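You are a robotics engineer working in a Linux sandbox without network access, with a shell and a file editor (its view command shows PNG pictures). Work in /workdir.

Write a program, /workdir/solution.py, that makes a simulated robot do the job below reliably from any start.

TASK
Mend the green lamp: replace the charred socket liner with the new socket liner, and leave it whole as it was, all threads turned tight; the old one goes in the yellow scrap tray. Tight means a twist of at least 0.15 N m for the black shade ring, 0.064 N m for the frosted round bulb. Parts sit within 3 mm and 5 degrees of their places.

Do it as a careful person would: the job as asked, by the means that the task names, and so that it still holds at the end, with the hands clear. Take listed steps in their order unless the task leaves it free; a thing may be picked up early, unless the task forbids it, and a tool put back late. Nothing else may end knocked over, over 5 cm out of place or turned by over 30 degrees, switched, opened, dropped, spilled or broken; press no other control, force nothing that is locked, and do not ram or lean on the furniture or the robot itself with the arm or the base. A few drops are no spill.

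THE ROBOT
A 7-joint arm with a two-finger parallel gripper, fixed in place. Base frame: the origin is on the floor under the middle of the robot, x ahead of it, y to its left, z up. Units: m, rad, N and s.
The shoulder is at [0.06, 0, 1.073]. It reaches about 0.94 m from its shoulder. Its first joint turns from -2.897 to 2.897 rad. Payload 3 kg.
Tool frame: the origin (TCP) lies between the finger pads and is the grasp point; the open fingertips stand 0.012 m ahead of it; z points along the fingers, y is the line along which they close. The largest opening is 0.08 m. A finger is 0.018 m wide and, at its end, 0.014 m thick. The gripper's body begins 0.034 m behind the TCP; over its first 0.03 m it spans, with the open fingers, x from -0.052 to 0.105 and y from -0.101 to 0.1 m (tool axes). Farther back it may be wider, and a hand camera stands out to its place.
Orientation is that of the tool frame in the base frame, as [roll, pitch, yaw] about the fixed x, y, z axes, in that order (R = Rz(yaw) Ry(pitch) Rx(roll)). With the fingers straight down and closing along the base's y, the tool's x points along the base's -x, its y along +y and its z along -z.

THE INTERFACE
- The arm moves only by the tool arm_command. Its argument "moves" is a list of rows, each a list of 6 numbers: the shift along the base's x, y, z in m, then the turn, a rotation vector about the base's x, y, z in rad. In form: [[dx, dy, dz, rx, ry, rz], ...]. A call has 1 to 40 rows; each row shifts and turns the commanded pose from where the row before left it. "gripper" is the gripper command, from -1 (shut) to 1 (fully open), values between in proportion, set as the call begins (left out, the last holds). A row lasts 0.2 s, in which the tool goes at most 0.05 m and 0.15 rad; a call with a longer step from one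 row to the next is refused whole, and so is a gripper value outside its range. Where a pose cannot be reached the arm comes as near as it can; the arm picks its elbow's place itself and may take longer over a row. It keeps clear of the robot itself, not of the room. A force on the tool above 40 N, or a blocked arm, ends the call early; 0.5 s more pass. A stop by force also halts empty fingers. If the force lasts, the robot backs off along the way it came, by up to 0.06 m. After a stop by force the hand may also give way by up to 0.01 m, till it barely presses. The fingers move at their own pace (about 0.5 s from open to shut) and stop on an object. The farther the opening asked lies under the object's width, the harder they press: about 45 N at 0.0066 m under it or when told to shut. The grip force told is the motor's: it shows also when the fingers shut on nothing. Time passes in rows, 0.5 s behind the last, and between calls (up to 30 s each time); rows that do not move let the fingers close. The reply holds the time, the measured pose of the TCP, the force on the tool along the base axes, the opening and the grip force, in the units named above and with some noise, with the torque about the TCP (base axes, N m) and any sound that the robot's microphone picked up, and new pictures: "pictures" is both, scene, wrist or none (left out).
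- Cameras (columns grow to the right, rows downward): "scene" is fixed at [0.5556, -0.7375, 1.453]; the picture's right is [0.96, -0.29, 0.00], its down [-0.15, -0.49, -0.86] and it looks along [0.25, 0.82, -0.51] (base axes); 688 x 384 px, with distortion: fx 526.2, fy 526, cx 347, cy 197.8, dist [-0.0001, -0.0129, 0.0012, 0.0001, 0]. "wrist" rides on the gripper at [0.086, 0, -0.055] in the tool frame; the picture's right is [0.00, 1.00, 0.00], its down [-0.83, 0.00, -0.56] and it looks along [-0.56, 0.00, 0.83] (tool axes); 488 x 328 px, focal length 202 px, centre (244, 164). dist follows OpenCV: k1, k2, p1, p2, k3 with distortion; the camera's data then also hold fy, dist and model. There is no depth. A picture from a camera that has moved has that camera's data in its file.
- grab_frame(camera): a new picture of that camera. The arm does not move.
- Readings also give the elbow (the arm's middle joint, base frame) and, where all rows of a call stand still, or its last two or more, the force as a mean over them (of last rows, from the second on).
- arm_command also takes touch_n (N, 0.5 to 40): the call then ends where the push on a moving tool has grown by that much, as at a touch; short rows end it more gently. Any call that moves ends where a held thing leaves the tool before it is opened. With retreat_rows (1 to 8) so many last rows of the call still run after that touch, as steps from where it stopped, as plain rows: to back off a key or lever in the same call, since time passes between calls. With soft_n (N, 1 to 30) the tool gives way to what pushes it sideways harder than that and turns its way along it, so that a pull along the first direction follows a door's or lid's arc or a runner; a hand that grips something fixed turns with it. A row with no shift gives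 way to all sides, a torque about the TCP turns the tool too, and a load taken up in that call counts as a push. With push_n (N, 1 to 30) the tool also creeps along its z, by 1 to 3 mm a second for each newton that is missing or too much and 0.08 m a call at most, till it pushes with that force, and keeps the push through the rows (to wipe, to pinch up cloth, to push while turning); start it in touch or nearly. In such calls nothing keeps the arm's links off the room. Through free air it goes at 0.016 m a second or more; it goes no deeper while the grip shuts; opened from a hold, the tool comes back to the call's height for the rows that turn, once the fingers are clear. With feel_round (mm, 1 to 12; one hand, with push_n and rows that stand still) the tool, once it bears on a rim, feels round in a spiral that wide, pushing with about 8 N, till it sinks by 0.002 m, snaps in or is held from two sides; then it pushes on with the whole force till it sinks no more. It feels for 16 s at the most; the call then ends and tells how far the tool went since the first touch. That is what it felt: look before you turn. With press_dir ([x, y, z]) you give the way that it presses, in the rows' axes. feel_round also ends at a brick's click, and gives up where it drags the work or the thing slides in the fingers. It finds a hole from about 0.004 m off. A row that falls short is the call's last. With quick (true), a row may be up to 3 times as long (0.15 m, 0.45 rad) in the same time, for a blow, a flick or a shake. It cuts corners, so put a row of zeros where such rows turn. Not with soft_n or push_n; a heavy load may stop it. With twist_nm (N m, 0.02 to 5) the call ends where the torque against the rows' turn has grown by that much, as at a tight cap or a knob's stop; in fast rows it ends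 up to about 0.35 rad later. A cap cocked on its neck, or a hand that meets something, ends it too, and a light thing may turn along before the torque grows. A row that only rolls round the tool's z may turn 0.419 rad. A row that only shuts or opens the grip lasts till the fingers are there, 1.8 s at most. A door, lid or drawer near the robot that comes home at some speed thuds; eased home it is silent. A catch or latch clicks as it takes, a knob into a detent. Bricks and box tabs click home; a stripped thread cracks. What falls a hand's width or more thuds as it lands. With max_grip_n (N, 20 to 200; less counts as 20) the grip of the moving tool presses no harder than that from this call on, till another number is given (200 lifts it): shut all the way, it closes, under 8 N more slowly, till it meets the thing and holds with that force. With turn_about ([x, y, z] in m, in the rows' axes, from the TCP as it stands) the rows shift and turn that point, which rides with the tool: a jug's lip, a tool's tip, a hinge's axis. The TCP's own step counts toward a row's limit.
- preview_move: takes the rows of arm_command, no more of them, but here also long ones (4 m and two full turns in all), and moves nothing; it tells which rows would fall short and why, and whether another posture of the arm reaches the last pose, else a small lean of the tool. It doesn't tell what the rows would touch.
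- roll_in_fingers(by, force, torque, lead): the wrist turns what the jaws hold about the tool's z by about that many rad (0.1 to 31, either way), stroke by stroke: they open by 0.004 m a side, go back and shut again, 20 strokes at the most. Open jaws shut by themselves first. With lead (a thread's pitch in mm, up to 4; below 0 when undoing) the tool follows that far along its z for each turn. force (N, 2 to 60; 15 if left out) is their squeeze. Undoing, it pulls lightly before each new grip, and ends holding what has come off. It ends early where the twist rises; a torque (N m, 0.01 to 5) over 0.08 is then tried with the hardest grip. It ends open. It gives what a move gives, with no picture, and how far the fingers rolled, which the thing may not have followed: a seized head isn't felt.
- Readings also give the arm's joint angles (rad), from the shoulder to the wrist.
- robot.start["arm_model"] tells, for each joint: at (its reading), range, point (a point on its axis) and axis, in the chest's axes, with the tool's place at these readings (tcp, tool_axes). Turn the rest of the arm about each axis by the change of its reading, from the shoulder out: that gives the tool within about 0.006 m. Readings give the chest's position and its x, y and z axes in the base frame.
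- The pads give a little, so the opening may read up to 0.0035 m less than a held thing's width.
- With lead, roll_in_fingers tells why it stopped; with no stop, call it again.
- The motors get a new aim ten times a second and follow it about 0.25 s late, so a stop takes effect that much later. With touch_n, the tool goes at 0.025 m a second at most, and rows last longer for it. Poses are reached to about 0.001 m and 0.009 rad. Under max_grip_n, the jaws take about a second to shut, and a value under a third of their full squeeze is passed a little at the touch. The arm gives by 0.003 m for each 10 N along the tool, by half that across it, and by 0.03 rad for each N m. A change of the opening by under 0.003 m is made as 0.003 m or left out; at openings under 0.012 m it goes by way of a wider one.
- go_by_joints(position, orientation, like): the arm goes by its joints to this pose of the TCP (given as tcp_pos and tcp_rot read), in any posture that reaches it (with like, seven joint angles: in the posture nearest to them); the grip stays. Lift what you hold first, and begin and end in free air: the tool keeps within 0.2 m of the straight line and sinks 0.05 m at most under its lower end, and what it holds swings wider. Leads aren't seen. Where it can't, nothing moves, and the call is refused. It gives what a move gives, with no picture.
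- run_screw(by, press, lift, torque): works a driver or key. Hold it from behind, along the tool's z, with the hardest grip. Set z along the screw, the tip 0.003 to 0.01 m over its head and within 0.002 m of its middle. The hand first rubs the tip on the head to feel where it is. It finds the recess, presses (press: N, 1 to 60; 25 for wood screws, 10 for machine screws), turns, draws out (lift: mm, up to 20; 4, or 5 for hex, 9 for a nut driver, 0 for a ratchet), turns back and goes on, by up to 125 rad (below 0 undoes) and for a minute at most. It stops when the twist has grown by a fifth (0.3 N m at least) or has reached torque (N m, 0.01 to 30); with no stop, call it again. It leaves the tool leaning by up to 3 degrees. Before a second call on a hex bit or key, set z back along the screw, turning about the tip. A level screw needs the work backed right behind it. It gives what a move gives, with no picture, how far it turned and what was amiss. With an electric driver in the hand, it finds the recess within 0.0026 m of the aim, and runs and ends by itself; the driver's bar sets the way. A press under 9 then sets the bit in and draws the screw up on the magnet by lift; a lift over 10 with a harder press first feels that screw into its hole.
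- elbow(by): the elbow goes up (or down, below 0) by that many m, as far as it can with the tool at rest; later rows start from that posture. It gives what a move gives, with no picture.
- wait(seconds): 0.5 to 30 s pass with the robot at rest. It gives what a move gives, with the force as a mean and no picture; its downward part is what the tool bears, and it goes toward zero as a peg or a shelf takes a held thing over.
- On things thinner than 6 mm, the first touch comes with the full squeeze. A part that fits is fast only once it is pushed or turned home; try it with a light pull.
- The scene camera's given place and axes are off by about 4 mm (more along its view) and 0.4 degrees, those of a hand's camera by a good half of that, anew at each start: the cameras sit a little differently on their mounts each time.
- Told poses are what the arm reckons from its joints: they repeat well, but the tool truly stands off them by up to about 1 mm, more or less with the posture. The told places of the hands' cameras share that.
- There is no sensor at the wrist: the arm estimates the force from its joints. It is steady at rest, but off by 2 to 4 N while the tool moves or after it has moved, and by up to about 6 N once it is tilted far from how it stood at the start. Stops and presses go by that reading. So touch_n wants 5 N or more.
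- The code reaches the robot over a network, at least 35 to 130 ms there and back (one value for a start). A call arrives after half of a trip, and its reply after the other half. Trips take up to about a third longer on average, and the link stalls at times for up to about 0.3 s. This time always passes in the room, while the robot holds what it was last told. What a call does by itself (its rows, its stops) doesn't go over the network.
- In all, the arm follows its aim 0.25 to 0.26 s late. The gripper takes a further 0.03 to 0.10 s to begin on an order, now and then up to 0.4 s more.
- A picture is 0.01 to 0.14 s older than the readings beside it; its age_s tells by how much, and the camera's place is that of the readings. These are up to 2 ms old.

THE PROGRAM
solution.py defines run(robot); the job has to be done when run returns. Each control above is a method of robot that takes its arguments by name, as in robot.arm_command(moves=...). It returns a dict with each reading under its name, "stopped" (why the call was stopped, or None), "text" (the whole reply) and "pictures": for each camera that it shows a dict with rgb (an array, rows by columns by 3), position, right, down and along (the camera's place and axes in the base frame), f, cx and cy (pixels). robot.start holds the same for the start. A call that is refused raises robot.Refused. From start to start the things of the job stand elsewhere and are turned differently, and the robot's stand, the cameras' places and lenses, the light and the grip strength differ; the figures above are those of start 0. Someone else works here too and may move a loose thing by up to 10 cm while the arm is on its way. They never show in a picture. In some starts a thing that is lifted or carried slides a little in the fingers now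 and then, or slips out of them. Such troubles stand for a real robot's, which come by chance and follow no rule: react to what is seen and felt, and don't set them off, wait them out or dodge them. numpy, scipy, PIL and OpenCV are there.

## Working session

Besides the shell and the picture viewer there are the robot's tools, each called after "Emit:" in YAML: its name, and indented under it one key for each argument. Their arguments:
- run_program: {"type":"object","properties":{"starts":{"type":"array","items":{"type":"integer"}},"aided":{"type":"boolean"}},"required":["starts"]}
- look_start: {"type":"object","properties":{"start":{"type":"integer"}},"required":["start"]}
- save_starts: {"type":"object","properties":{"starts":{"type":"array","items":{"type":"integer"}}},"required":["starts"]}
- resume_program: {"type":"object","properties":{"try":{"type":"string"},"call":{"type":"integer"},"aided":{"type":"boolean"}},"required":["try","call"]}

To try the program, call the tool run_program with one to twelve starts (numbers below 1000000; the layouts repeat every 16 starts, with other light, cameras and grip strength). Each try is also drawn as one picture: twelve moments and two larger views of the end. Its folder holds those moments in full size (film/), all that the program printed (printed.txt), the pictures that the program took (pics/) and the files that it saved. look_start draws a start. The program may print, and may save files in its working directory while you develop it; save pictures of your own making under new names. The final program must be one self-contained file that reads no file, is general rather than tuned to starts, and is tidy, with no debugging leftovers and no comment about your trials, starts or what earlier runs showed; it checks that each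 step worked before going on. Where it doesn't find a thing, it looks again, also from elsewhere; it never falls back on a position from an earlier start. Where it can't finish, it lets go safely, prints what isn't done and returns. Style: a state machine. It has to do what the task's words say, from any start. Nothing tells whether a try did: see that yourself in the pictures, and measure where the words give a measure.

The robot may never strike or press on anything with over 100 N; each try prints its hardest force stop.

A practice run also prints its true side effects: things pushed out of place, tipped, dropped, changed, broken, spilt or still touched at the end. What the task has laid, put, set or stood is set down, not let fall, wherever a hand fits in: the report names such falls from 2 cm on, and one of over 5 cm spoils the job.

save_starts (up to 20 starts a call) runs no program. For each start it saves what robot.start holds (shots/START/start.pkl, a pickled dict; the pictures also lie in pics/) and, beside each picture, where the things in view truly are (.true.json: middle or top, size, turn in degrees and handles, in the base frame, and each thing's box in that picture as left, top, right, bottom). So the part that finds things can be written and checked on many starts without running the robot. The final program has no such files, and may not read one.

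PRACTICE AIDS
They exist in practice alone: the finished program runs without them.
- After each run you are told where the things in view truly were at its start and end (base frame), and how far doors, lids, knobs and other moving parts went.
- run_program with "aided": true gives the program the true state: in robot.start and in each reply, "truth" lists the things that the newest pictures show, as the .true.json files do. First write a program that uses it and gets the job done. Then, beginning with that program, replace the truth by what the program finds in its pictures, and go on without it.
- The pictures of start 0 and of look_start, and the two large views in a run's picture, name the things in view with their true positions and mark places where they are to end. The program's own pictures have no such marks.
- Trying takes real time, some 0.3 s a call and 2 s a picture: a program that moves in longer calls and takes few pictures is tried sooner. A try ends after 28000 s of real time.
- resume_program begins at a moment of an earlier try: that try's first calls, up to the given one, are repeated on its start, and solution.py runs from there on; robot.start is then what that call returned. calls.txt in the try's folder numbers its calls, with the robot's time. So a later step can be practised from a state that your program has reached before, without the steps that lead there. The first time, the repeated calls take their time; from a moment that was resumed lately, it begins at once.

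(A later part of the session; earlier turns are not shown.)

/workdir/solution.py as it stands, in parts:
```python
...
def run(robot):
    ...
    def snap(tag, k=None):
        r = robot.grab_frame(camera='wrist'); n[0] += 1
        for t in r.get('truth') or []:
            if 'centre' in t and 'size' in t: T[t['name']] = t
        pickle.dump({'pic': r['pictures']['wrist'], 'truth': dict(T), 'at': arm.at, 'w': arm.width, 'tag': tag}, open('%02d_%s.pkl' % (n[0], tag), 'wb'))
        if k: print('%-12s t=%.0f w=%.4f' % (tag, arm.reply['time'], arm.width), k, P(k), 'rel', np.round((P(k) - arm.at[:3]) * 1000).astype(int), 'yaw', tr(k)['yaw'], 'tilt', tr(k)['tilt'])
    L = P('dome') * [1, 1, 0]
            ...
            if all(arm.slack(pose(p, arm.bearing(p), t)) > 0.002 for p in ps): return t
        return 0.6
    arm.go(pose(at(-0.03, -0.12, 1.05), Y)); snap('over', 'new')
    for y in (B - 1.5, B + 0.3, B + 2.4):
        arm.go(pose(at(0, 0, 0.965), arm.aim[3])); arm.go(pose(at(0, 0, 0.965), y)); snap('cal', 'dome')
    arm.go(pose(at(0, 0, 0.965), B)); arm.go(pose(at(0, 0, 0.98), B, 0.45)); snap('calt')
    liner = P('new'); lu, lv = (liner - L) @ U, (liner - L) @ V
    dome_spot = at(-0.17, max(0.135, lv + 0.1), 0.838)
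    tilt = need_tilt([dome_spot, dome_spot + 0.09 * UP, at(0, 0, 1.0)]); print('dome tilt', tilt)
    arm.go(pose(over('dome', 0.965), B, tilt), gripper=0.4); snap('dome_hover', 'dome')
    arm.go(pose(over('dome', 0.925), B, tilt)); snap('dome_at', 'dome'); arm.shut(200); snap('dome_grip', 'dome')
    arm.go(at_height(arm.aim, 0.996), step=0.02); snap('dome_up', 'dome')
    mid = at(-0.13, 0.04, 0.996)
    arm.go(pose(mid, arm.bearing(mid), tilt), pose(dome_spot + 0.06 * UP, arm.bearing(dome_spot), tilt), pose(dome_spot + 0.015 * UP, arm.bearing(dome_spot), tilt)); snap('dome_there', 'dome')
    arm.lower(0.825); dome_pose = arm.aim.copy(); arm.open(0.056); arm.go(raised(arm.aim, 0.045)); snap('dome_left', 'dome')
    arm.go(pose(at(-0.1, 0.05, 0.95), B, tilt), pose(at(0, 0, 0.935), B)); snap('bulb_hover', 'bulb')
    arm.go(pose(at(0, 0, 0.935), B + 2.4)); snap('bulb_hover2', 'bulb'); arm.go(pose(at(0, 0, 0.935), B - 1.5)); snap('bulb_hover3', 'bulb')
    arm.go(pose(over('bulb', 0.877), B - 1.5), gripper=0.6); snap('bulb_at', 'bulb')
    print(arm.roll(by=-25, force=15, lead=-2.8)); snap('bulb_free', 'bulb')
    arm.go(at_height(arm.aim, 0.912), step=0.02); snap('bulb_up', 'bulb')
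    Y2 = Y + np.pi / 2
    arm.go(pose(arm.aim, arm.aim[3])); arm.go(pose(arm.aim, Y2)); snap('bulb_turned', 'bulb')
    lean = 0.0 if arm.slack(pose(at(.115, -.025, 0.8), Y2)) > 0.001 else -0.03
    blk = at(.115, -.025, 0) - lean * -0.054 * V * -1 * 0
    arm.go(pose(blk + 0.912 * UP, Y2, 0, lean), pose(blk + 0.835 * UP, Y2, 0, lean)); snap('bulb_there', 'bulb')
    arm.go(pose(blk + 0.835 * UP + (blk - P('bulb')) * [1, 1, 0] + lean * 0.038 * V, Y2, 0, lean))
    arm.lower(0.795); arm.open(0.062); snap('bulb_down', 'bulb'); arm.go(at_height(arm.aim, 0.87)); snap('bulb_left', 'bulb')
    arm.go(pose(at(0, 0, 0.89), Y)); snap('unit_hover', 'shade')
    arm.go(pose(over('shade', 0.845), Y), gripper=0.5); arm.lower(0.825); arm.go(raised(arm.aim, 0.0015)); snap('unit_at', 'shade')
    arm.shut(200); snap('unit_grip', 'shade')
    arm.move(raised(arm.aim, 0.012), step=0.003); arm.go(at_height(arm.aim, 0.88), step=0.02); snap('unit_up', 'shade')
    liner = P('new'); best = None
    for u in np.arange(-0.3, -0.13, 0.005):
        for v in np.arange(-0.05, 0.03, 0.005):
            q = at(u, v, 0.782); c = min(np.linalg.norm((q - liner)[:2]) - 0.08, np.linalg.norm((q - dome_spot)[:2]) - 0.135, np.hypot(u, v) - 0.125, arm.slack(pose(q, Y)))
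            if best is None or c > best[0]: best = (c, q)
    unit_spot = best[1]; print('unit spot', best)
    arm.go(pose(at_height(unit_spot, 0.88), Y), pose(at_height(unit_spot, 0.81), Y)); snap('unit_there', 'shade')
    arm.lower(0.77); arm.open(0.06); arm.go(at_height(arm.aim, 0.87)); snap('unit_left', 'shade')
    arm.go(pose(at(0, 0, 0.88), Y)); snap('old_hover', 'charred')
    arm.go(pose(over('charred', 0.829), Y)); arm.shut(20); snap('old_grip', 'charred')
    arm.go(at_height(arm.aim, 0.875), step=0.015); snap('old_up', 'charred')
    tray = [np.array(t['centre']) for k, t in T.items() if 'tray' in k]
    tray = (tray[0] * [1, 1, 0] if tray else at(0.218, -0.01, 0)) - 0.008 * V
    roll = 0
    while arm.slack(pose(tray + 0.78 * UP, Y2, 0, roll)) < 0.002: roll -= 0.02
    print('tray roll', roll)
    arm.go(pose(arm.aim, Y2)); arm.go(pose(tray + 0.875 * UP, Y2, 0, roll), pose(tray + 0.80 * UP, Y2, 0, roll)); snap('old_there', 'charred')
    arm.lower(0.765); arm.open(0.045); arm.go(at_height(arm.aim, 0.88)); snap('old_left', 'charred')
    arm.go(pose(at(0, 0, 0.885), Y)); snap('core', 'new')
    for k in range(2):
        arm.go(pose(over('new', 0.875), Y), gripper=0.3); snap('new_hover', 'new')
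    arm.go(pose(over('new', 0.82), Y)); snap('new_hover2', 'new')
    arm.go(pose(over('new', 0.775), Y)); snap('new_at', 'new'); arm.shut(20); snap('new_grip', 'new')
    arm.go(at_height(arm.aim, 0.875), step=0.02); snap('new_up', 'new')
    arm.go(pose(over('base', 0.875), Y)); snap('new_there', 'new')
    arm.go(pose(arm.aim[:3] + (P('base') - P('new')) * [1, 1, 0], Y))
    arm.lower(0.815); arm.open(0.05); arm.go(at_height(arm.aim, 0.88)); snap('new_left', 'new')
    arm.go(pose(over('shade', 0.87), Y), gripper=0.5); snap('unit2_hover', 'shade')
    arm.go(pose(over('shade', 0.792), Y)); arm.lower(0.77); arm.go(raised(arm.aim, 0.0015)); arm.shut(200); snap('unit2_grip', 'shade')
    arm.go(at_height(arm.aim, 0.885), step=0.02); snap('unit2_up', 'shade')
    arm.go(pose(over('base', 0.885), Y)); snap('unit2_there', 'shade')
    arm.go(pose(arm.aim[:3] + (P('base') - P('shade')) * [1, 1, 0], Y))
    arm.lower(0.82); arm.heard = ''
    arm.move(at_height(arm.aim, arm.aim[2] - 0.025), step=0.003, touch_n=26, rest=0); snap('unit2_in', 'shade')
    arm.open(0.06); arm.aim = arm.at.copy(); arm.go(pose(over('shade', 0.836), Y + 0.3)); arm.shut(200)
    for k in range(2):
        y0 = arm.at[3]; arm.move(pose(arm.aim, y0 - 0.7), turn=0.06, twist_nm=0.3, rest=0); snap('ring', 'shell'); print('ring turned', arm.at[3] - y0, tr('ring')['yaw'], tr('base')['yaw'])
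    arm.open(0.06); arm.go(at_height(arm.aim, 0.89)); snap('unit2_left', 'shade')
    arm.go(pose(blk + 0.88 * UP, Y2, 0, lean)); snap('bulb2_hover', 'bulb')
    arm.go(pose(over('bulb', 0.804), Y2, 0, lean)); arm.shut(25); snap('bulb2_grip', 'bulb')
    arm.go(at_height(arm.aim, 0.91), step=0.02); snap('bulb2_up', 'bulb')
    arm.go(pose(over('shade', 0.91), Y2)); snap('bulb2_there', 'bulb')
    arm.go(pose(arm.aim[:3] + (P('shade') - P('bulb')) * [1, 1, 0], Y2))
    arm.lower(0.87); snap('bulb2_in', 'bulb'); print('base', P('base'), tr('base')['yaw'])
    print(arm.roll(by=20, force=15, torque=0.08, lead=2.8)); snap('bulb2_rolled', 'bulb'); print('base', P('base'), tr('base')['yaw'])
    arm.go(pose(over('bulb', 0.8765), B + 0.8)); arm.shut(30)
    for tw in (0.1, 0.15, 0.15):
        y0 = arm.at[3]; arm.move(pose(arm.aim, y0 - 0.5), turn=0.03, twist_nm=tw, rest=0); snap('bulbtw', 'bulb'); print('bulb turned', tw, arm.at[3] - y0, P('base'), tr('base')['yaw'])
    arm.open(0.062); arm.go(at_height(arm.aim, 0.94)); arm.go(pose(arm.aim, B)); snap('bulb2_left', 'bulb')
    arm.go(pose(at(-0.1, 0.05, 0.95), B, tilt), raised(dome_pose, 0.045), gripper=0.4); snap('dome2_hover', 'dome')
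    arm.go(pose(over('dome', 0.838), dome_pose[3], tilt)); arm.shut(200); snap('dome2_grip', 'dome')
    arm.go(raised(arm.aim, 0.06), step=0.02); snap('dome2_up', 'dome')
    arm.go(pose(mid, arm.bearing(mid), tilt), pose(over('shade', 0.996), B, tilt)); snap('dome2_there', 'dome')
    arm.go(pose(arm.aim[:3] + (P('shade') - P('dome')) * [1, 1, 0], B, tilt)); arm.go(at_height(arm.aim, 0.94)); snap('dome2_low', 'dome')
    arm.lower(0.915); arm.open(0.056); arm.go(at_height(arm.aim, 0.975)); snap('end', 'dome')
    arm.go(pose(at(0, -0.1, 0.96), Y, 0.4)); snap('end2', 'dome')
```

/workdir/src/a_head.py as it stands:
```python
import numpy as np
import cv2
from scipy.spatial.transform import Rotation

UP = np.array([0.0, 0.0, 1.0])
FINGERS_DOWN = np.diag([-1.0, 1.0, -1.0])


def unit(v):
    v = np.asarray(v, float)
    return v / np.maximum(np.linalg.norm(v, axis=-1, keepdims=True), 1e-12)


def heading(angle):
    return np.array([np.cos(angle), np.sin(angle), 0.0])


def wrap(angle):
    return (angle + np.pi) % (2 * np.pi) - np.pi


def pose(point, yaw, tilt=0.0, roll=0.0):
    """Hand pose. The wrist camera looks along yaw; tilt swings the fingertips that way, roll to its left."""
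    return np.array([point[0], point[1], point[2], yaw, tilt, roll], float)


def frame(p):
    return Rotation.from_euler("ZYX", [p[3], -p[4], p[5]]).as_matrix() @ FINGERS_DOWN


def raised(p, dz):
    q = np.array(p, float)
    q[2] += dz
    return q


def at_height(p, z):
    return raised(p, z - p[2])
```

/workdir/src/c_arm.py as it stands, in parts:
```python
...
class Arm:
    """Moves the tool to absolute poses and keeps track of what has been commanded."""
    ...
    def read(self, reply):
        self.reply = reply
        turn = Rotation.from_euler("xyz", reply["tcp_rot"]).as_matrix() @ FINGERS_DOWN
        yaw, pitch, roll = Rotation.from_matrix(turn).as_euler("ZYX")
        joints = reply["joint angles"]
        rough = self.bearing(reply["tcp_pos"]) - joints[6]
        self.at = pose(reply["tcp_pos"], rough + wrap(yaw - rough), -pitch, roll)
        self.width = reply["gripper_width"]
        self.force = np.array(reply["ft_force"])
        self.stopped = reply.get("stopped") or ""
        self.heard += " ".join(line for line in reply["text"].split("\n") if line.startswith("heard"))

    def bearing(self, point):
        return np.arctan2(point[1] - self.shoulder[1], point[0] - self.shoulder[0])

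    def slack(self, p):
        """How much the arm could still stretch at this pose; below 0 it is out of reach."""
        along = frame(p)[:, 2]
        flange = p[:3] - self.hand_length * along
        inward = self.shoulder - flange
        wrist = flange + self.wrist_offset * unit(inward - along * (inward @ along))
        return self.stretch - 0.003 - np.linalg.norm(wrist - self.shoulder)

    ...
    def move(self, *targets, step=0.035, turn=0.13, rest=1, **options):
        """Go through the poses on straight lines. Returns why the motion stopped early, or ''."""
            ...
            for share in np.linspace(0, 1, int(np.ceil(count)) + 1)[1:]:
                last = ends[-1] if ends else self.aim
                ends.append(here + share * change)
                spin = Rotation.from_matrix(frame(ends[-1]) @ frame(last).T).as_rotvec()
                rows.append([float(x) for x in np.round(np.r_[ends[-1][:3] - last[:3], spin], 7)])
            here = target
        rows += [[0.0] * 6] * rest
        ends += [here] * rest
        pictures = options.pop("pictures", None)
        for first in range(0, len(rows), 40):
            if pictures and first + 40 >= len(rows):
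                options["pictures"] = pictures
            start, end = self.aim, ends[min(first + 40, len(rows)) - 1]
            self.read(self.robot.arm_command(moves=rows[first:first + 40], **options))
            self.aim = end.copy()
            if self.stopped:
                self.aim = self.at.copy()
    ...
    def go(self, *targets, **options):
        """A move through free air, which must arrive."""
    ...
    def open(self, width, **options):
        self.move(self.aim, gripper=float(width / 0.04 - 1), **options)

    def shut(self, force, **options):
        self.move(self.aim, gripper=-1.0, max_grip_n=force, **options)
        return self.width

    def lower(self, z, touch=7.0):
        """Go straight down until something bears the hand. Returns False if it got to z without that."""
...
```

```bash
cd /workdir && cat > dev/t2.py <<'EOF'

import pickle, traceback
U = np.array([1, -1, 0]) / 2 ** .5; V = np.array([1, 1, 0]) / 2 ** .5
def run(robot):
    arm = Arm(robot); T = {}; n = [0]; held = [None]; log = open('log.txt', 'w'); notes = []
    def say(*a): print(*a, file=log, flush=True)
    def note(*a): s = 't=%.0f ' % arm.reply['time'] + ' '.join(str(x) for x in a); say('NOTE', s); notes.append(s)
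    def take(r):
        for t in r.get('truth') or []:
            if 'centre' in t and 'size' in t:
                o = T.get(t['name'])
                if o and np.linalg.norm(np.subtract(o['centre'], t['centre'])) > 0.003 and not any(k in t['name'] for k in (held[0] or [])):
                    note('MOVED', t['name'], o['centre'], t['centre'], o.get('yaw'), t.get('yaw'), t.get('tilt'))
                T[t['name']] = t
    _read = arm.read
    def read(r):
        _read(r); take(r)
        if r.get('stopped') or 'heard' in r['text']:
            say('   t=%.0f' % r['time'], np.round(arm.at, 4).tolist(), r['gripper_width'], r['ft_force'], (r['stopped'] or '')[:60], [l for l in r['text'].split('\n') if l.startswith(('heard', 'fingers'))])
    arm.read = read; read(robot.start)
    def tr(k): return [t for nme, t in T.items() if k in nme][0]
    def P(k): return np.array(tr(k)['centre'])
    last = {}
    def snap(tag, k=None):
        r = robot.grab_frame(camera='wrist'); n[0] += 1; take(r)
        pickle.dump({'pic': r['pictures']['wrist'], 'truth': dict(T), 'now': [t['name'] for t in r['truth']], 'at': arm.at, 'w': arm.width, 'tag': tag}, open('%02d_%s.pkl' % (n[0], tag), 'wb'))
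        if k:
            rel = (P(k) - arm.at[:3]) @ frame(arm.at) * 1000
            say('%-12s t=%.0f w=%.4f' % (tag, arm.reply['time'], arm.width), k, P(k), 'rel', np.round(rel).astype(int), 'yaw', tr(k)['yaw'], 'tilt', tr(k)['tilt'])
            if tag.endswith(('grip', 'free')): last[k] = rel
            elif tag.endswith(('up', 'there', 'turned', 'low')) and k in last:
                if np.linalg.norm(rel - last[k]) > 2.9: note('SLID', tag, np.round(rel - last[k]), 'tilt', tr(k)['tilt'], 'w', arm.width)
                last[k] = rel
    L = P('dome') * [1, 1, 0]
    def at(u, v, z): return L + u * U + v * V + z * UP
    def over(k, z): return P(k) * [1, 1, 0] + z * UP
    Y = np.pi / 4; Y2 = Y + np.pi / 2; B = arm.bearing(L); S = {}
    def need_tilt(ps):
        for t in np.arange(0, 0.65, 0.03):
            if all(arm.slack(pose(p, arm.bearing(p), t)) > 0.002 for p in ps): return t
        return 0.6
    arm.go(pose(at(-0.03, -0.12, 1.05), Y)); snap('over', 'new')
    for y in (B - 1.5, B + 0.3, B + 2.4):
        arm.go(pose(at(0, 0, 0.965), arm.aim[3])); arm.go(pose(at(0, 0, 0.965), y)); snap('cal', 'dome')
    arm.go(pose(at(0, 0, 0.965), B)); arm.go(pose(at(0, 0, 0.98), B, 0.45)); snap('calt')
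    liner = P('new'); lu, lv = (liner - L) @ U, (liner - L) @ V
    dome_spot = at(-0.17, max(0.135, lv + 0.1), 0.838); mid = at(-0.13, 0.04, 0.996)
    tilt = need_tilt([dome_spot, dome_spot + 0.09 * UP, at(0, 0, 1.0)]); say('dome tilt', tilt)
    lean = 0.0 if arm.slack(pose(at(.115, -.025, 0.8), Y2)) > 0.001 else -0.03
    blk = at(.115, -.025, 0)
    def dome_off():
        arm.go(pose(over('dome', 0.965), B, tilt), gripper=0.4); snap('dome_hover', 'dome'); held[0] = ['dome']
        arm.go(pose(over('dome', P('dome')[2] + 0.037), B, tilt)); snap('dome_at', 'dome'); arm.shut(200); snap('dome_grip', 'dome')
        arm.go(at_height(arm.aim, 0.996), step=0.02); snap('dome_up', 'dome')
        arm.go(pose(mid, arm.bearing(mid), tilt), pose(dome_spot + 0.06 * UP, arm.bearing(dome_spot), tilt), pose(dome_spot + 0.025 * UP, arm.bearing(dome_spot), tilt)); snap('dome_there', 'dome')
        arm.lower(0.825); S['dome'] = arm.aim.copy(); arm.open(0.056); arm.go(raised(arm.aim, 0.045)); snap('dome_left', 'dome')
        arm.go(pose(at(-0.1, 0.05, 0.95), B, tilt))
    def bulb_out():
        arm.go(pose(at(0, 0, 0.935), B)); snap('bulb_hover', 'bulb'); held[0] = ['bulb']
        arm.go(pose(at(0, 0, 0.935), B + 2.4)); snap('bulb_hover2', 'bulb'); arm.go(pose(at(0, 0, 0.935), B - 1.5)); snap('bulb_hover3', 'bulb')
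        arm.go(pose(over('bulb', P('bulb')[2] + 0.015), B - 1.5), gripper=0.6); snap('bulb_at', 'bulb')
        say(arm.roll(by=-25, force=15, lead=-2.8)); snap('bulb_free', 'bulb')
        arm.go(at_height(arm.aim, 0.912), step=0.02); snap('bulb_up', 'bulb')
        arm.go(pose(arm.aim, arm.aim[3])); arm.go(pose(arm.aim, Y2)); snap('bulb_turned', 'bulb')
        arm.go(pose(blk + 0.912 * UP, Y2, 0, lean), pose(blk + 0.845 * UP, Y2, 0, lean)); snap('bulb_there', 'bulb')
        arm.go(pose(blk + 0.84 * UP + (blk - P('bulb')) * [1, 1, 0] + lean * 0.038 * V, Y2, 0, lean))
        arm.lower(0.795); arm.open(0.062); snap('bulb_down', 'bulb'); arm.go(at_height(arm.aim, 0.87)); snap('bulb_left', 'bulb')
    def unit_off():
        arm.go(pose(over('shade', 0.89), Y)); snap('unit_hover', 'shade'); held[0] = ['shade', 'shell']
        arm.go(pose(over('shade', P('shade')[2] + 0.014), Y), gripper=0.5); arm.lower(0.77); arm.go(raised(arm.aim, 0.001)); snap('unit_at', 'shade')
        arm.shut(200); snap('unit_grip', 'shade')
        arm.move(raised(arm.aim, 0.012), step=0.003); arm.go(at_height(arm.aim, 0.88), step=0.02); snap('unit_up', 'shade')
        liner = P('new'); best = None
        for u in np.arange(-0.3, -0.13, 0.005):
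            for v in np.arange(-0.05, 0.03, 0.005):
                q = at(u, v, 0.782); c = min(np.linalg.norm((q - liner)[:2]) - 0.08, np.linalg.norm((q - dome_spot)[:2]) - 0.135, np.hypot(u, v) - 0.125, arm.slack(pose(q, Y)))
                if best is None or c > best[0]: best = (c, q)
        unit_spot = best[1]; say('unit spot', best)
        arm.go(pose(at_height(unit_spot, 0.88), Y), pose(at_height(unit_spot, 0.81), Y)); snap('unit_there', 'shade')
        arm.lower(0.77); arm.open(0.06); arm.go(at_height(arm.aim, 0.87)); snap('unit_left', 'shade')
    def old_out():
        arm.go(pose(over('charred', 0.88), Y)); snap('old_hover', 'charred'); held[0] = ['charred']
        arm.go(pose(over('charred', P('charred')[2] + 0.002), Y)); arm.shut(20); snap('old_grip', 'charred')
        arm.go(at_height(arm.aim, 0.875), step=0.015); snap('old_up', 'charred')
        roll = 0
        while arm.slack(pose(over('tray', 0.775), Y2, 0, roll)) < 0.002: roll -= 0.02
        arm.go(pose(arm.aim, Y2)); arm.go(pose(over('tray', 0.875), Y2, 0, roll)); snap('tray_hover', 'tray'); arm.go(pose(over('tray', 0.81), Y2, 0, roll)); snap('old_there', 'charred')
        arm.lower(0.765); arm.open(0.037); arm.go(at_height(arm.aim, 0.88)); snap('old_left', 'charred')
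    def new_in():
        arm.go(pose(at(0, 0, 0.885), Y)); snap('core', 'new')
        for k in range(2):
            arm.go(pose(over('new', 0.875), Y), gripper=0.3); snap('new_hover', 'new')
        arm.go(pose(over('new', P('new')[2] + 0.052), Y)); snap('new_hover2', 'new'); held[0] = ['new']
        arm.go(pose(over('new', P('new')[2] + 0.002), Y)); snap('new_at', 'new'); arm.shut(20); snap('new_grip', 'new')
        arm.go(at_height(arm.aim, 0.875), step=0.02); snap('new_up', 'new')
        arm.go(pose(over('base', 0.875), Y)); snap('new_there', 'new')
        arm.go(pose(arm.aim[:3] + (P('base') - P('new')) * [1, 1, 0], Y))
        arm.lower(0.815); arm.open(0.05); arm.go(at_height(arm.aim, 0.88)); snap('new_left', 'new')
    def unit_on():
        arm.go(pose(over('shade', 0.87), Y), gripper=0.5); snap('unit2_hover', 'shade'); held[0] = ['shade', 'shell']
        arm.go(pose(over('shade', P('shade')[2] + 0.014), Y)); arm.lower(0.76); arm.go(raised(arm.aim, 0.001)); arm.shut(200); snap('unit2_grip', 'shade')
        arm.go(at_height(arm.aim, 0.885), step=0.02); snap('unit2_up', 'shade')
        arm.go(pose(over('base', 0.885), Y)); snap('unit2_there', 'shade')
        arm.go(pose(arm.aim[:3] + (P('base') - P('shade')) * [1, 1, 0], Y))
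        arm.lower(0.82); arm.heard = ''
        arm.move(at_height(arm.aim, arm.aim[2] - 0.025), step=0.003, touch_n=26, rest=0); snap('unit2_in', 'shade'); note('push', arm.heard, P('shell'))
        arm.open(0.06); arm.aim = arm.at.copy(); arm.go(pose(over('shade', 0.836), Y + 0.3)); arm.shut(200)
        for k in range(2):
            y0 = arm.at[3]; arm.move(pose(arm.aim, y0 - 0.7), turn=0.06, twist_nm=0.3, rest=0); snap('ring', 'shell'); say('ring turned', arm.at[3] - y0, tr('ring')['yaw'], tr('base')['yaw'])
        arm.open(0.06); arm.go(at_height(arm.aim, 0.89)); snap('unit2_left', 'shade')
    def bulb_in():
        arm.go(pose(over('bulb', 0.88), Y2, 0, lean)); snap('bulb2_hover', 'bulb'); held[0] = ['bulb']
        arm.go(pose(over('bulb', P('bulb')[2] + 0.015), Y2, 0, lean)); arm.shut(25); snap('bulb2_grip', 'bulb')
        arm.go(at_height(arm.aim, 0.91), step=0.02); snap('bulb2_up', 'bulb')
        arm.go(pose(over('shade', 0.91), Y2)); snap('bulb2_there', 'bulb')
        arm.go(pose(arm.aim[:3] + (P('shade') - P('bulb')) * [1, 1, 0], Y2))
        arm.lower(0.87); snap('bulb2_in', 'bulb')
        say(arm.roll(by=20, force=15, torque=0.08, lead=2.8)); snap('bulb2_rolled', 'bulb'); say('base', P('base'), tr('base')['yaw'])
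        arm.go(pose(over('bulb', 0.8765), B + 0.8)); arm.shut(30)
        for tw in (0.12, 0.12):
            y0 = arm.at[3]; arm.move(pose(arm.aim, y0 - 0.5), turn=0.03, twist_nm=tw, rest=0); snap('bulbtw', 'bulb'); say('bulb turned', tw, arm.at[3] - y0, P('base'), tr('base')['yaw'])
        arm.open(0.062); arm.go(at_height(arm.aim, 0.94)); arm.go(pose(arm.aim, B)); snap('bulb2_left', 'bulb')
    def dome_on():
        dome_pose = S['dome']
        arm.go(pose(at(-0.1, 0.05, 0.95), B, tilt), raised(dome_pose, 0.045), gripper=0.4); snap('dome2_hover', 'dome'); held[0] = ['dome']
        arm.go(pose(over('dome', P('dome')[2] + 0.037), dome_pose[3], tilt)); arm.shut(200); snap('dome2_grip', 'dome')
        arm.go(raised(arm.aim, 0.06), step=0.02); snap('dome2_up', 'dome')
        arm.go(pose(mid, arm.bearing(mid), tilt), pose(over('shade', 0.996), B, tilt)); snap('dome2_there', 'dome')
        arm.go(pose(arm.aim[:3] + (P('shade') - P('dome')) * [1, 1, 0], B, tilt)); arm.go(at_height(arm.aim, 0.945)); snap('dome2_low', 'dome')
        arm.lower(0.915); arm.open(0.056); arm.go(at_height(arm.aim, 0.975)); snap('end', 'dome')
        arm.go(pose(at(0, -0.1, 0.96), Y, 0.4)); snap('end2', 'dome')
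    try:
        for stage in (dome_off, bulb_out, unit_off, old_out, new_in, unit_on, bulb_in, dome_on):
            for attempt in range(2):
                try:
                    stage(); held[0] = None; break
                except Setback as e:
                    robot.wait(seconds=1.0); arm.aim = arm.at.copy(); k = held[0][0] if held[0] else 'dome'
                    snap('trouble', k); note('SETBACK', stage.__name__, str(e)[20:70], 'tcp', np.round(arm.at[:3], 3), k, P(k), 'tilt', tr(k)['tilt'], arm.heard[-30:])
                    if tr(k)['tilt'] > 10 or attempt: return
                    arm.open(0.06); arm.go(at_height(arm.aim, max(arm.aim[2], 0.9)))
    except Exception:
        say(traceback.format_exc()); note('CRASH')
    finally:
        print('\n'.join(notes))
EOF
cat src/a_head.py src/c_arm.py dev/t2.py > solution.py && python -c "import ast;ast.parse(open('solution.py').read())"
```

```text
(no output)
```

Emit:
run_program:
  starts: [12,0,2,3,4,5,8,15]
  aided: true

```text
start 12: the program ran to its end; ended at 329 s after 191 calls; force stops 0; side effects: none; picture: runs/021_start12/film.png
truly, at the start (base frame, m): new socket liner middle [0.559, 0.532, 0.768], turned -70.0 degrees; green enamel shade middle [0.742, 0.403, 0.831], turned -45.0 degrees; opal lamp dome middle [0.742, 0.403, 0.886], turned -45.0 degrees; yellow scrap tray top [0.89, 0.242, 0.755], turned 45.0 degrees
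truly, at the end (base frame, m): green enamel shade middle [0.742, 0.403, 0.831], turned -71.0 degrees; opal lamp dome middle [0.742, 0.404, 0.886], turned -45.0 degrees; charred socket liner middle [0.893, 0.246, 0.772], turned 46.0 degrees; yellow scrap tray top [0.887, 0.239, 0.755], turned 45.0 degrees; green lamp base middle [0.742, 0.403, 0.795], turned -48.0 degrees; lamp repair board middle [0.788, 0.463, 0.754], turned -45.0 degrees; brown lamp plug middle [0.887, 0.389, 0.758], turned 45.0 degrees; yellow scrap tray middle [0.887, 0.239, 0.762], turned -45.0 degrees; brown lamp cord middle [0.933, 0.371, 0.754]
t=164 MOVED yellow scrap tray [0.89, 0.242, 0.762] [0.887, 0.239, 0.762] -45.0 -45.0 0
t=176 MOVED green enamel shade [0.538, 0.621, 0.777] [0.541, 0.616, 0.792] -45.0 -38.0 40
t=176 MOVED brass socket shell [0.538, 0.621, 0.77] [0.54, 0.62, 0.787] -45.0 -38.0 40
t=176 MOVED black shade ring [0.538, 0.621, 0.772] [0.54, 0.619, 0.788] -45.0 -38.0 40
t=177 MOVED green enamel shade [0.541, 0.616, 0.792] [0.543, 0.61, 0.798] -38.0 -36.0 49
t=177 MOVED brass socket shell [0.54, 0.62, 0.787] [0.543, 0.615, 0.793] -38.0 -36.0 49
t=177 MOVED black shade ring [0.54, 0.619, 0.788] [0.543, 0.614, 0.795] -38.0 -36.0 49
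t=178 MOVED green enamel shade [0.543, 0.61, 0.798] [0.539, 0.603, 0.804] -36.0 -29.0 57
t=178 MOVED brass socket shell [0.543, 0.615, 0.793] [0.539, 0.608, 0.8] -36.0 -29.0 57
t=178 MOVED black shade ring [0.543, 0.614, 0.795] [0.539, 0.607, 0.801] -36.0 -29.0 57
t=179 MOVED green enamel shade [0.539, 0.603, 0.804] [0.536, 0.605, 0.802] -29.0 -29.0 55
t=179 MOVED black shade ring [0.539, 0.607, 0.801] [0.536, 0.609, 0.799] -29.0 -29.0 55
t=179 MOVED brass socket shell [0.539, 0.608, 0.8] [0.536, 0.61, 0.798] -29.0 -29.0 55
t=181 MOVED green enamel shade [0.536, 0.605, 0.802] [0.536, 0.645, 0.778] -29.0 -67.0 3
t=181 MOVED brass socket shell [0.536, 0.61, 0.798] [0.535, 0.645, 0.771] -29.0 -67.0 3
t=181 MOVED black shade ring [0.536, 0.609, 0.799] [0.535, 0.645, 0.773] -29.0 -67.0 3
t=215 push heard: snap [0.742 0.403 0.825]

start 0: the program ran to its end; ended at 335 s after 198 calls; force stops 0; side effects: none; picture: runs/021_start0/film.png
truly, at the start (base frame, m): new socket liner middle [0.552, 0.433, 0.768], turned 11.0 degrees; green enamel shade middle [0.636, 0.297, 0.831], turned -45.0 degrees; opal lamp dome middle [0.636, 0.297, 0.886], turned -45.0 degrees; yellow scrap tray top [0.784, 0.136, 0.755], turned 45.0 degrees; yellow scrap tray middle [0.784, 0.136, 0.762], turned -45.0 degrees
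truly, at the end (base frame, m): green enamel shade middle [0.636, 0.297, 0.831], turned -52.0 degrees; opal lamp dome middle [0.637, 0.298, 0.886], turned -45.0 degrees; charred socket liner middle [0.785, 0.138, 0.772], turned 44.0 degrees; yellow scrap tray top [0.784, 0.136, 0.755], turned 45.0 degrees; green lamp base middle [0.636, 0.297, 0.795], turned -46.0 degrees; lamp repair board middle [0.682, 0.357, 0.754], turned -45.0 degrees; brown lamp plug middle [0.781, 0.282, 0.758], turned 45.0 degrees; yellow scrap tray middle [0.784, 0.136, 0.762], turned -45.0 degrees; brown lamp cord middle [0.826, 0.265, 0.754]
t=196 SETBACK unit_on stopped in row 5: the held thing left the tool; th tcp [0.389 0.473 0.856] shade [0.388 0.474 0.777] tilt 0 heard: pop
t=219 push heard: snap [0.636 0.297 0.825]

start 2: the program ran to its end; ended at 325 s after 190 calls; force stops 0; side effects: none; picture: runs/021_start2/film.png
truly, at the start (base frame, m): new socket liner middle [0.566, 0.47, 0.768], turned -62.0 degrees; green enamel shade middle [0.636, 0.368, 0.831], turned -45.0 degrees; opal lamp dome middle [0.636, 0.368, 0.886], turned -45.0 degrees; brass socket shell middle [0.636, 0.368, 0.825], turned -45.0 degrees; yellow scrap tray top [0.784, 0.206, 0.755], turned 45.0 degrees
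truly, at the end (base frame, m): green enamel shade middle [0.636, 0.367, 0.831], turned -56.0 degrees; opal lamp dome middle [0.637, 0.367, 0.886], turned -44.0 degrees; brass socket shell middle [0.636, 0.367, 0.825], turned -56.0 degrees; charred socket liner middle [0.783, 0.208, 0.772], turned 46.0 degrees; yellow scrap tray top [0.784, 0.206, 0.755], turned 45.0 degrees; green lamp base middle [0.636, 0.367, 0.795], turned -46.0 degrees; lamp repair board middle [0.682, 0.428, 0.754], turned -45.0 degrees; brown lamp plug middle [0.781, 0.353, 0.758], turned 45.0 degrees; yellow scrap tray middle [0.784, 0.206, 0.762], turned -45.0 degrees; brown lamp cord middle [0.827, 0.336, 0.754]
t=147 MOVED charred socket liner [0.636, 0.368, 0.825] [0.637, 0.367, 0.822] -45.0 -45.0 0
t=208 push heard: snap [0.636 0.368 0.825]

start 3: the program ran to its end; ended at 155 s after 88 calls; force stops 2, the hardest at 40 N; side effects: lp ring is still touched; picture: runs/021_start3/film.png
truly, at the start (base frame, m): new socket liner middle [0.507, 0.429, 0.768], turned -43.0 degrees; green enamel shade middle [0.53, 0.332, 0.831], turned -45.0 degrees; opal lamp dome middle [0.53, 0.332, 0.886], turned -45.0 degrees; brass socket shell middle [0.53, 0.332, 0.825], turned -45.0 degrees; yellow scrap tray top [0.677, 0.171, 0.755], turned 45.0 degrees; yellow scrap tray middle [0.677, 0.171, 0.762], turned -45.0 degrees
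truly, at the end (base frame, m): new socket liner middle [0.507, 0.429, 0.768], turned -43.0 degrees; green enamel shade middle [0.282, 0.508, 0.831], turned -45.0 degrees; opal lamp dome middle [0.515, 0.562, 0.798], turned -31.0 degrees; brass socket shell middle [0.282, 0.508, 0.825], turned -45.0 degrees; black shade ring middle [0.282, 0.508, 0.827], turned -45.0 degrees; frosted round bulb middle [0.594, 0.234, 0.789], turned 141.0 degrees; charred socket liner middle [0.282, 0.508, 0.823], turned -45.0 degrees; yellow scrap tray top [0.677, 0.171, 0.755], turned 45.0 degrees; green lamp base middle [0.282, 0.508, 0.795], turned -45.0 degrees; brown lamp cord middle [0.513, 0.49, 0.754]; brown lamp plug middle [0.552, 0.348, 0.758], turned 157.0 degrees; lamp repair board middle [0.576, 0.392, 0.754], turned -45.0 degrees
t=132 MOVED charred socket liner [0.53, 0.332, 0.822] [0.531, 0.332, 0.834] -45.0 -45.0 0
t=132 MOVED green lamp base [0.53, 0.332, 0.795] [0.531, 0.332, 0.806] -45.0 -45.0 0
t=133 MOVED charred socket liner [0.531, 0.332, 0.834] [0.53, 0.332, 0.868] -45.0 -45.0 0
t=133 MOVED green lamp base [0.531, 0.332, 0.806] [0.53, 0.332, 0.84] -45.0 -45.0 0
t=134 MOVED green lamp base [0.53, 0.332, 0.84] [0.531, 0.334, 0.842] -45.0 -45.0 1
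t=137 MOVED charred socket liner [0.531, 0.333, 0.87] [0.282, 0.51, 0.823] -45.0 -45.0 0
t=137 MOVED green lamp base [0.531, 0.334, 0.842] [0.283, 0.51, 0.795] -45.0 -45.0 0
t=137 MOVED brown lamp plug [0.675, 0.318, 0.759] [0.552, 0.347, 0.758] 45.0 157.0 90
t=137 SETBACK unit_off stopped in row 12: the force on the tool passed it tcp [0.282 0.51  0.834] shade [0.283 0.51  0.831] tilt 0 
t=150 MOVED charred socket liner [0.283, 0.51, 0.822] [0.283, 0.511, 0.834] -45.0 -45.0 1
t=150 MOVED green lamp base [0.283, 0.51, 0.795] [0.283, 0.511, 0.806] -45.0 -45.0 1
t=151 MOVED charred socket liner [0.283, 0.511, 0.834] [0.283, 0.51, 0.867] -45.0 -45.0 0
t=151 MOVED green lamp base [0.283, 0.511, 0.806] [0.283, 0.51, 0.84] -45.0 -45.0 0
t=153 MOVED charred socket liner [0.283, 0.51, 0.867] [0.282, 0.507, 0.823] -45.0 -45.0 0
t=153 MOVED green lamp base [0.283, 0.51, 0.84] [0.282, 0.507, 0.795] -45.0 -45.0 0
t=153 SETBACK unit_off stopped in row 4: the force on the tool passed its tcp [0.283 0.508 0.833] shade [0.282 0.508 0.831] tilt 0

start 4: the program ran to its end; ended at 35 s after 36 calls; force stops 0; side effects: none; picture: runs/021_start4/film.png
truly, at the start (base frame, m): new socket liner middle [0.504, 0.606, 0.768], turned -11.0 degrees; green enamel shade middle [0.637, 0.509, 0.831], turned -45.0 degrees; opal lamp dome middle [0.637, 0.509, 0.886], turned -45.0 degrees; yellow scrap tray top [0.784, 0.348, 0.755], turned 45.0 degrees; green lamp base middle [0.637, 0.509, 0.795], turned -45.0 degrees
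truly, at the end (base frame, m): new socket liner middle [0.504, 0.606, 0.768], turned -11.0 degrees; green enamel shade middle [0.637, 0.509, 0.831], turned -45.0 degrees; opal lamp dome middle [0.609, 0.721, 0.798], turned -34.0 degrees; brass socket shell middle [0.637, 0.509, 0.825], turned -45.0 degrees; black shade ring middle [0.637, 0.509, 0.827], turned -45.0 degrees; frosted round bulb middle [0.637, 0.509, 0.861], turned -45.0 degrees; yellow scrap tray top [0.784, 0.348, 0.755], turned 45.0 degrees; lamp repair board middle [0.682, 0.569, 0.754], turned -45.0 degrees; green lamp base middle [0.637, 0.509, 0.795], turned -45.0 degrees; brown lamp plug middle [0.781, 0.494, 0.758], turned 45.0 degrees; brown lamp cord middle [0.826, 0.477, 0.754]; yellow scrap tray middle [0.784, 0.348, 0.762], turned -45.0 degrees
t=25 SETBACK dome_off ch its aim tcp [0.609 0.72  0.882] dome [0.609 0.721 0.845] tilt 0 
t=33 SETBACK dome_off ch its aim tcp [0.607 0.718 0.868] dome [0.609 0.721 0.798] tilt 0

start 5: the program ran to its end; ended at 321 s after 184 calls; force stops 0; side effects: none; picture: runs/021_start5/film.png
truly, at the start (base frame, m): new socket liner middle [0.51, 0.595, 0.768], turned -80.0 degrees; green enamel shade middle [0.672, 0.474, 0.831], turned -45.0 degrees; opal lamp dome middle [0.672, 0.474, 0.886], turned -45.0 degrees; brass socket shell middle [0.672, 0.474, 0.825], turned -45.0 degrees; yellow scrap tray top [0.819, 0.312, 0.755], turned 45.0 degrees
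truly, at the end (base frame, m): green enamel shade middle [0.672, 0.474, 0.831], turned -59.0 degrees; opal lamp dome middle [0.646, 0.69, 0.798], turned -33.0 degrees; brass socket shell middle [0.672, 0.474, 0.825], turned -59.0 degrees; frosted round bulb middle [0.672, 0.474, 0.861], turned -38.0 degrees; charred socket liner middle [0.819, 0.314, 0.772], turned 45.0 degrees; yellow scrap tray top [0.819, 0.312, 0.755], turned 45.0 degrees; lamp repair board middle [0.718, 0.534, 0.754], turned -45.0 degrees; green lamp base middle [0.672, 0.474, 0.795], turned -45.0 degrees; brown lamp plug middle [0.816, 0.459, 0.758], turned 45.0 degrees; brown lamp cord middle [0.862, 0.442, 0.754]; yellow scrap tray middle [0.819, 0.312, 0.762], turned -45.0 degrees
t=171 MOVED green enamel shade [0.424, 0.65, 0.777] [0.414, 0.656, 0.777] -46.0 -46.0 0
t=171 MOVED brass socket shell [0.424, 0.65, 0.77] [0.414, 0.656, 0.771] -46.0 -46.0 0
t=171 MOVED black shade ring [0.424, 0.65, 0.772] [0.414, 0.656, 0.773] -46.0 -46.0 0
t=207 push heard: snap [0.672 0.474 0.825]
t=310 SETBACK dome_on ch its aim tcp [0.644 0.687 0.849] dome [0.646 0.69  0.798] tilt 0 heard: snap
t=319 SETBACK dome_on ch its aim tcp [0.644 0.686 0.846] dome [0.646 0.69  0.798] tilt 0 heard: snap

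start 8: the program ran to its end; ended at 132 s after 65 calls; force stops 2, the hardest at 40 N; side effects: lp bulb is still touched; picture: runs/021_start8/film.png
truly, at the start (base frame, m): new socket liner middle [0.442, 0.359, 0.757], turned -72.0 degrees; green enamel shade middle [0.601, 0.332, 0.831], turned -45.0 degrees; opal lamp dome middle [0.601, 0.332, 0.886], turned -45.0 degrees; yellow scrap tray top [0.748, 0.171, 0.755], turned 45.0 degrees
truly, at the end (base frame, m): new socket liner middle [0.442, 0.359, 0.757], turned -72.0 degrees; green enamel shade middle [0.6, 0.332, 0.831], turned -45.0 degrees; opal lamp dome middle [0.576, 0.548, 0.798], turned -30.0 degrees; brass socket shell middle [0.6, 0.332, 0.825], turned -45.0 degrees; black shade ring middle [0.6, 0.332, 0.827], turned -45.0 degrees; frosted round bulb middle [0.6, 0.332, 0.867], turned 120.0 degrees; charred socket liner middle [0.6, 0.333, 0.822], turned -47.0 degrees; yellow scrap tray top [0.748, 0.171, 0.755], turned 45.0 degrees; green lamp base middle [0.6, 0.332, 0.795], turned -45.0 degrees; lamp repair board middle [0.647, 0.392, 0.754], turned -45.0 degrees; brown lamp plug middle [0.746, 0.318, 0.758], turned 45.0 degrees; brown lamp cord middle [0.791, 0.301, 0.754]; yellow scrap tray middle [0.748, 0.171, 0.762], turned -45.0 degrees
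t=109 SLID bulb_up [-0. -0. 29.] tilt 0 w 0.0662
t=114 SLID bulb_there [-115.  -23.  -67.] tilt 0 w 0.0662
t=125 SETBACK unit_off stopped in row 3: the force on the tool passed its tcp [0.601 0.332 0.871] shade [0.6   0.332 0.831] tilt 0 
t=130 SETBACK unit_off stopped in row 3: the force on the tool passed its tcp [0.6   0.332 0.87 ] shade [0.6   0.332 0.831] tilt 0

start 15: the program ran to its end; ended at 36 s after 36 calls; force stops 0; side effects: none; picture: runs/021_start15/film.png
truly, at the start (base frame, m): new socket liner middle [0.506, 0.619, 0.768], turned -64.0 degrees; green enamel shade middle [0.636, 0.509, 0.831], turned -45.0 degrees; opal lamp dome middle [0.636, 0.509, 0.886], turned -45.0 degrees; yellow scrap tray top [0.783, 0.348, 0.755], turned 45.0 degrees
truly, at the end (base frame, m): new socket liner middle [0.506, 0.619, 0.768], turned -64.0 degrees; green enamel shade middle [0.636, 0.509, 0.831], turned -45.0 degrees; opal lamp dome middle [0.609, 0.72, 0.798], turned -33.0 degrees; lamp repair board middle [0.682, 0.569, 0.754], turned -45.0 degrees; green lamp base middle [0.636, 0.509, 0.795], turned -45.0 degrees; yellow scrap tray middle [0.783, 0.348, 0.762], turned -45.0 degrees
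t=26 SETBACK dome_off ch its aim tcp [0.608 0.721 0.882] dome [0.609 0.72  0.844] tilt 0 
t=34 SETBACK dome_off ch its aim tcp [0.606 0.717 0.861] dome [0.609 0.72  0.798] tilt 0
```

```bash
cd /workdir; echo ---3; sed -n '/unit_hover/,$p' runs/021_start3/log.txt | grep -v MOVED | cut -c1-200 | head -24; echo ---8; sed -n '/bulb_at/,/bulb_turned/p' runs/021_start8/log.txt | cut -c1-200; echo ---4; cut -c1-200 runs/021_start4/log.txt | sed -n 5,20p; echo ---0; sed -n '/unit2_hover/,/unit2_in/p' runs/021_start0/log.txt | cut -c1-200
```

```text
---3
unit_hover   t=123 w=0.0615 shade [0.53  0.332 0.831] rel [ 0  0 58] yaw -45.0 tilt 0
   t=126 [0.5304, 0.331, 0.8335, 0.7866, -0.0, -0.0076] 0.0585 [0.5, -0.8, 0.9] stopped in row 4: the force on the tool changed by as much a []
   t=127 [0.5301, 0.3312, 0.833, 0.7876, -0.005, -0.0016] 0.0585 [-0.4, -0.9, 2.7] stopped in row 2: the force on the tool changed by as much a []
unit_at      t=128 w=0.0585 shade [0.53  0.332 0.831] rel [-1  1  2] yaw -45.0 tilt 0
unit_grip    t=130 w=0.0493 shade [0.53  0.332 0.831] rel [-1  0  2] yaw -45.0 tilt 0
unit_up      t=134 w=0.0493 shade [0.531 0.333 0.878] rel [-1  0  2] yaw -45.0 tilt 1
unit spot (np.float64(0.10549068701789951), array([0.28251263, 0.5087767 , 0.782     ]))
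   t=137 [0.2823, 0.5097, 0.8337, 0.7866, -0.002, -0.0004] 0.0493 [-0.3, -1.8, -14.1] stopped in row 12: the force on the tool passed its limit at []
trouble      t=137 w=0.0493 shade [0.283 0.51  0.831] rel [-1  0  3] yaw -45.0 tilt 0
NOTE t=137 SETBACK unit_off stopped in row 12: the force on the tool passed it tcp [0.282 0.51  0.834] shade [0.283 0.51  0.831] tilt 0 
unit_hover   t=142 w=0.0602 shade [0.283 0.51  0.831] rel [ 1  0 58] yaw -45.0 tilt 0
   t=145 [0.2834, 0.5103, 0.8336, 0.7886, -0.0, 0.0006] 0.0602 [-1.1, -1.3, 1.8] stopped in row 4: the force on the tool changed by as much a []
   t=146 [0.2834, 0.5102, 0.8336, 0.7886, -0.001, -0.0016] 0.06 [-0.9, -1.6, 2.4] stopped in row 2: the force on the tool changed by as much a []
unit_at      t=147 w=0.0602 shade [0.283 0.51  0.831] rel [0 0 3] yaw -45.0 tilt 0
unit_grip    t=148 w=0.0493 shade [0.283 0.51  0.831] rel [0 0 3] yaw -45.0 tilt 0
unit_up      t=151 w=0.0493 shade [0.283 0.51  0.876] rel [1 1 3] yaw -45.0 tilt 0
unit spot (np.float64(0.10549068701789951), array([0.28251263, 0.5087767 , 0.782     ]))
   t=153 [0.2832, 0.5083, 0.8327, 0.7876, -0.002, -0.0006] 0.0495 [-3.1, -2.2, -12.0] stopped in row 4: the force on the tool passed its limit at  []
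trouble      t=153 w=0.0495 shade [0.282 0.508 0.831] rel [1 1 2] yaw -45.0 tilt 0
NOTE t=153 SETBACK unit_off stopped in row 4: the force on the tool passed its tcp [0.283 0.508 0.833] shade [0.282 0.508 0.831] tilt 0 
---8
bulb_at      t=39 w=0.0635 bulb [0.601 0.332 0.861] rel [ 0  0 14] yaw -45.0 tilt 0

bulb_free    t=108 w=0.0662 bulb [0.601 0.332 0.868] rel [ 2  0 15] yaw -93.0 tilt 0
bulb_up      t=109 w=0.0662 bulb [0.601 0.332 0.868] rel [ 1  0 44] yaw -93.0 tilt 0
NOTE t=109 SLID bulb_up [-0. -0. 29.] tilt 0 w 0.0662
bulb_turned  t=112 w=0.0662 bulb [0.601 0.332 0.868] rel [ 0 -1 44] yaw -93.0 tilt 0
---4
dome tilt 0.6
dome_hover   t=17 w=0.0559 dome [0.637 0.509 0.886] rel [44  0 65] yaw -45.0 tilt 0
dome_at      t=18 w=0.0559 dome [0.637 0.509 0.886] rel [20  0 31] yaw -45.0 tilt 0
dome_grip    t=19 w=0.0230 dome [0.637 0.509 0.886] rel [21  0 31] yaw -45.0 tilt 0
dome_up      t=21 w=0.0230 dome [0.637 0.509 0.958] rel [21  0 30] yaw -45.0 tilt 0
trouble      t=25 w=0.0230 dome [0.609 0.721 0.845] rel [20  1 31] yaw -34.0 tilt 0
NOTE t=25 SETBACK dome_off ch its aim tcp [0.609 0.72  0.882] dome [0.609 0.721 0.845] tilt 0 
dome_hover   t=30 w=0.0559 dome [0.609 0.721 0.798] rel [ 95   0 138] yaw -34.0 tilt 0
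trouble      t=33 w=0.0559 dome [0.609 0.721 0.798] rel [36  1 60] yaw -34.0 tilt 0
NOTE t=33 SETBACK dome_off ch its aim tcp [0.607 0.718 0.868] dome [0.609 0.721 0.798] tilt 0 
---0
unit2_hover  t=187 w=0.0605 shade [0.389 0.473 0.777] rel [ 1 -1 93] yaw -45.0 tilt 0
   t=191 [0.3887, 0.4738, 0.7793, 0.7836, -0.002, 0.0036] 0.0605 [1.8, 1.7, 2.0] stopped in row 4: the force on the tool changed by as much a []
   t=192 [0.3886, 0.4737, 0.7792, 0.7836, -0.002, 0.0036] 0.0605 [1.0, 1.9, 1.4] stopped in row 2: the force on the tool changed by as much a []
unit2_grip   t=194 w=0.0490 shade [0.389 0.473 0.777] rel [0 0 3] yaw -45.0 tilt 0
   t=196 [0.3887, 0.4731, 0.8557, 0.7856, 0.005, -0.0016] 0.0 [2.6, 1.8, 1.2] stopped in row 5: the held thing left the tool; the commande []
trouble      t=196 w=0.0000 shade [0.388 0.474 0.777] rel [ 0  1 79] yaw -44.0 tilt 0
NOTE t=196 SETBACK unit_on stopped in row 5: the held thing left the tool; th tcp [0.389 0.473 0.856] shade [0.388 0.474 0.777] tilt 0 heard: pop
unit2_hover  t=201 w=0.0602 shade [0.388 0.474 0.777] rel [ 0  0 93] yaw -44.0 tilt 0
   t=204 [0.3879, 0.4744, 0.7795, 0.7836, -0.002, -0.0016] 0.0602 [1.5, 1.2, 1.5] stopped in row 5: the force on the tool changed by as much a []
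   t=205 [0.3879, 0.4745, 0.7794, 0.7836, -0.002, -0.0016] 0.0602 [1.7, 0.4, 3.3] stopped in row 2: the force on the tool changed by as much a []
unit2_grip   t=207 w=0.0490 shade [0.388 0.474 0.777] rel [0 0 3] yaw -45.0 tilt 0
unit2_up     t=209 w=0.0490 shade [0.388 0.474 0.882] rel [0 0 3] yaw -45.0 tilt 0
unit2_there  t=212 w=0.0490 shade [0.637 0.297 0.881] rel [0 0 4] yaw -45.0 tilt 0
   t=216 [0.6359, 0.2969, 0.8356, 0.7836, -0.0, -0.0036] 0.049 [0.6, 1.7, 3.5] stopped in row 13: the force on the tool changed by as much  []
   t=217 [0.6359, 0.2969, 0.8356, 0.7836, -0.0, -0.0036] 0.049 [-0.1, 1.1, 2.5] stopped in row 3: the force on the tool changed by as much a []
   t=219 [0.6365, 0.297, 0.8344, 0.7836, -0.0, -0.0046] 0.049 [1.1, 1.0, 3.3] stopped in row 7: the force on the tool changed by as much a ['heard: snap']
unit2_in     t=219 w=0.0490 shade [0.636 0.297 0.831] rel [0 0 3] yaw -45.0 tilt 0
```

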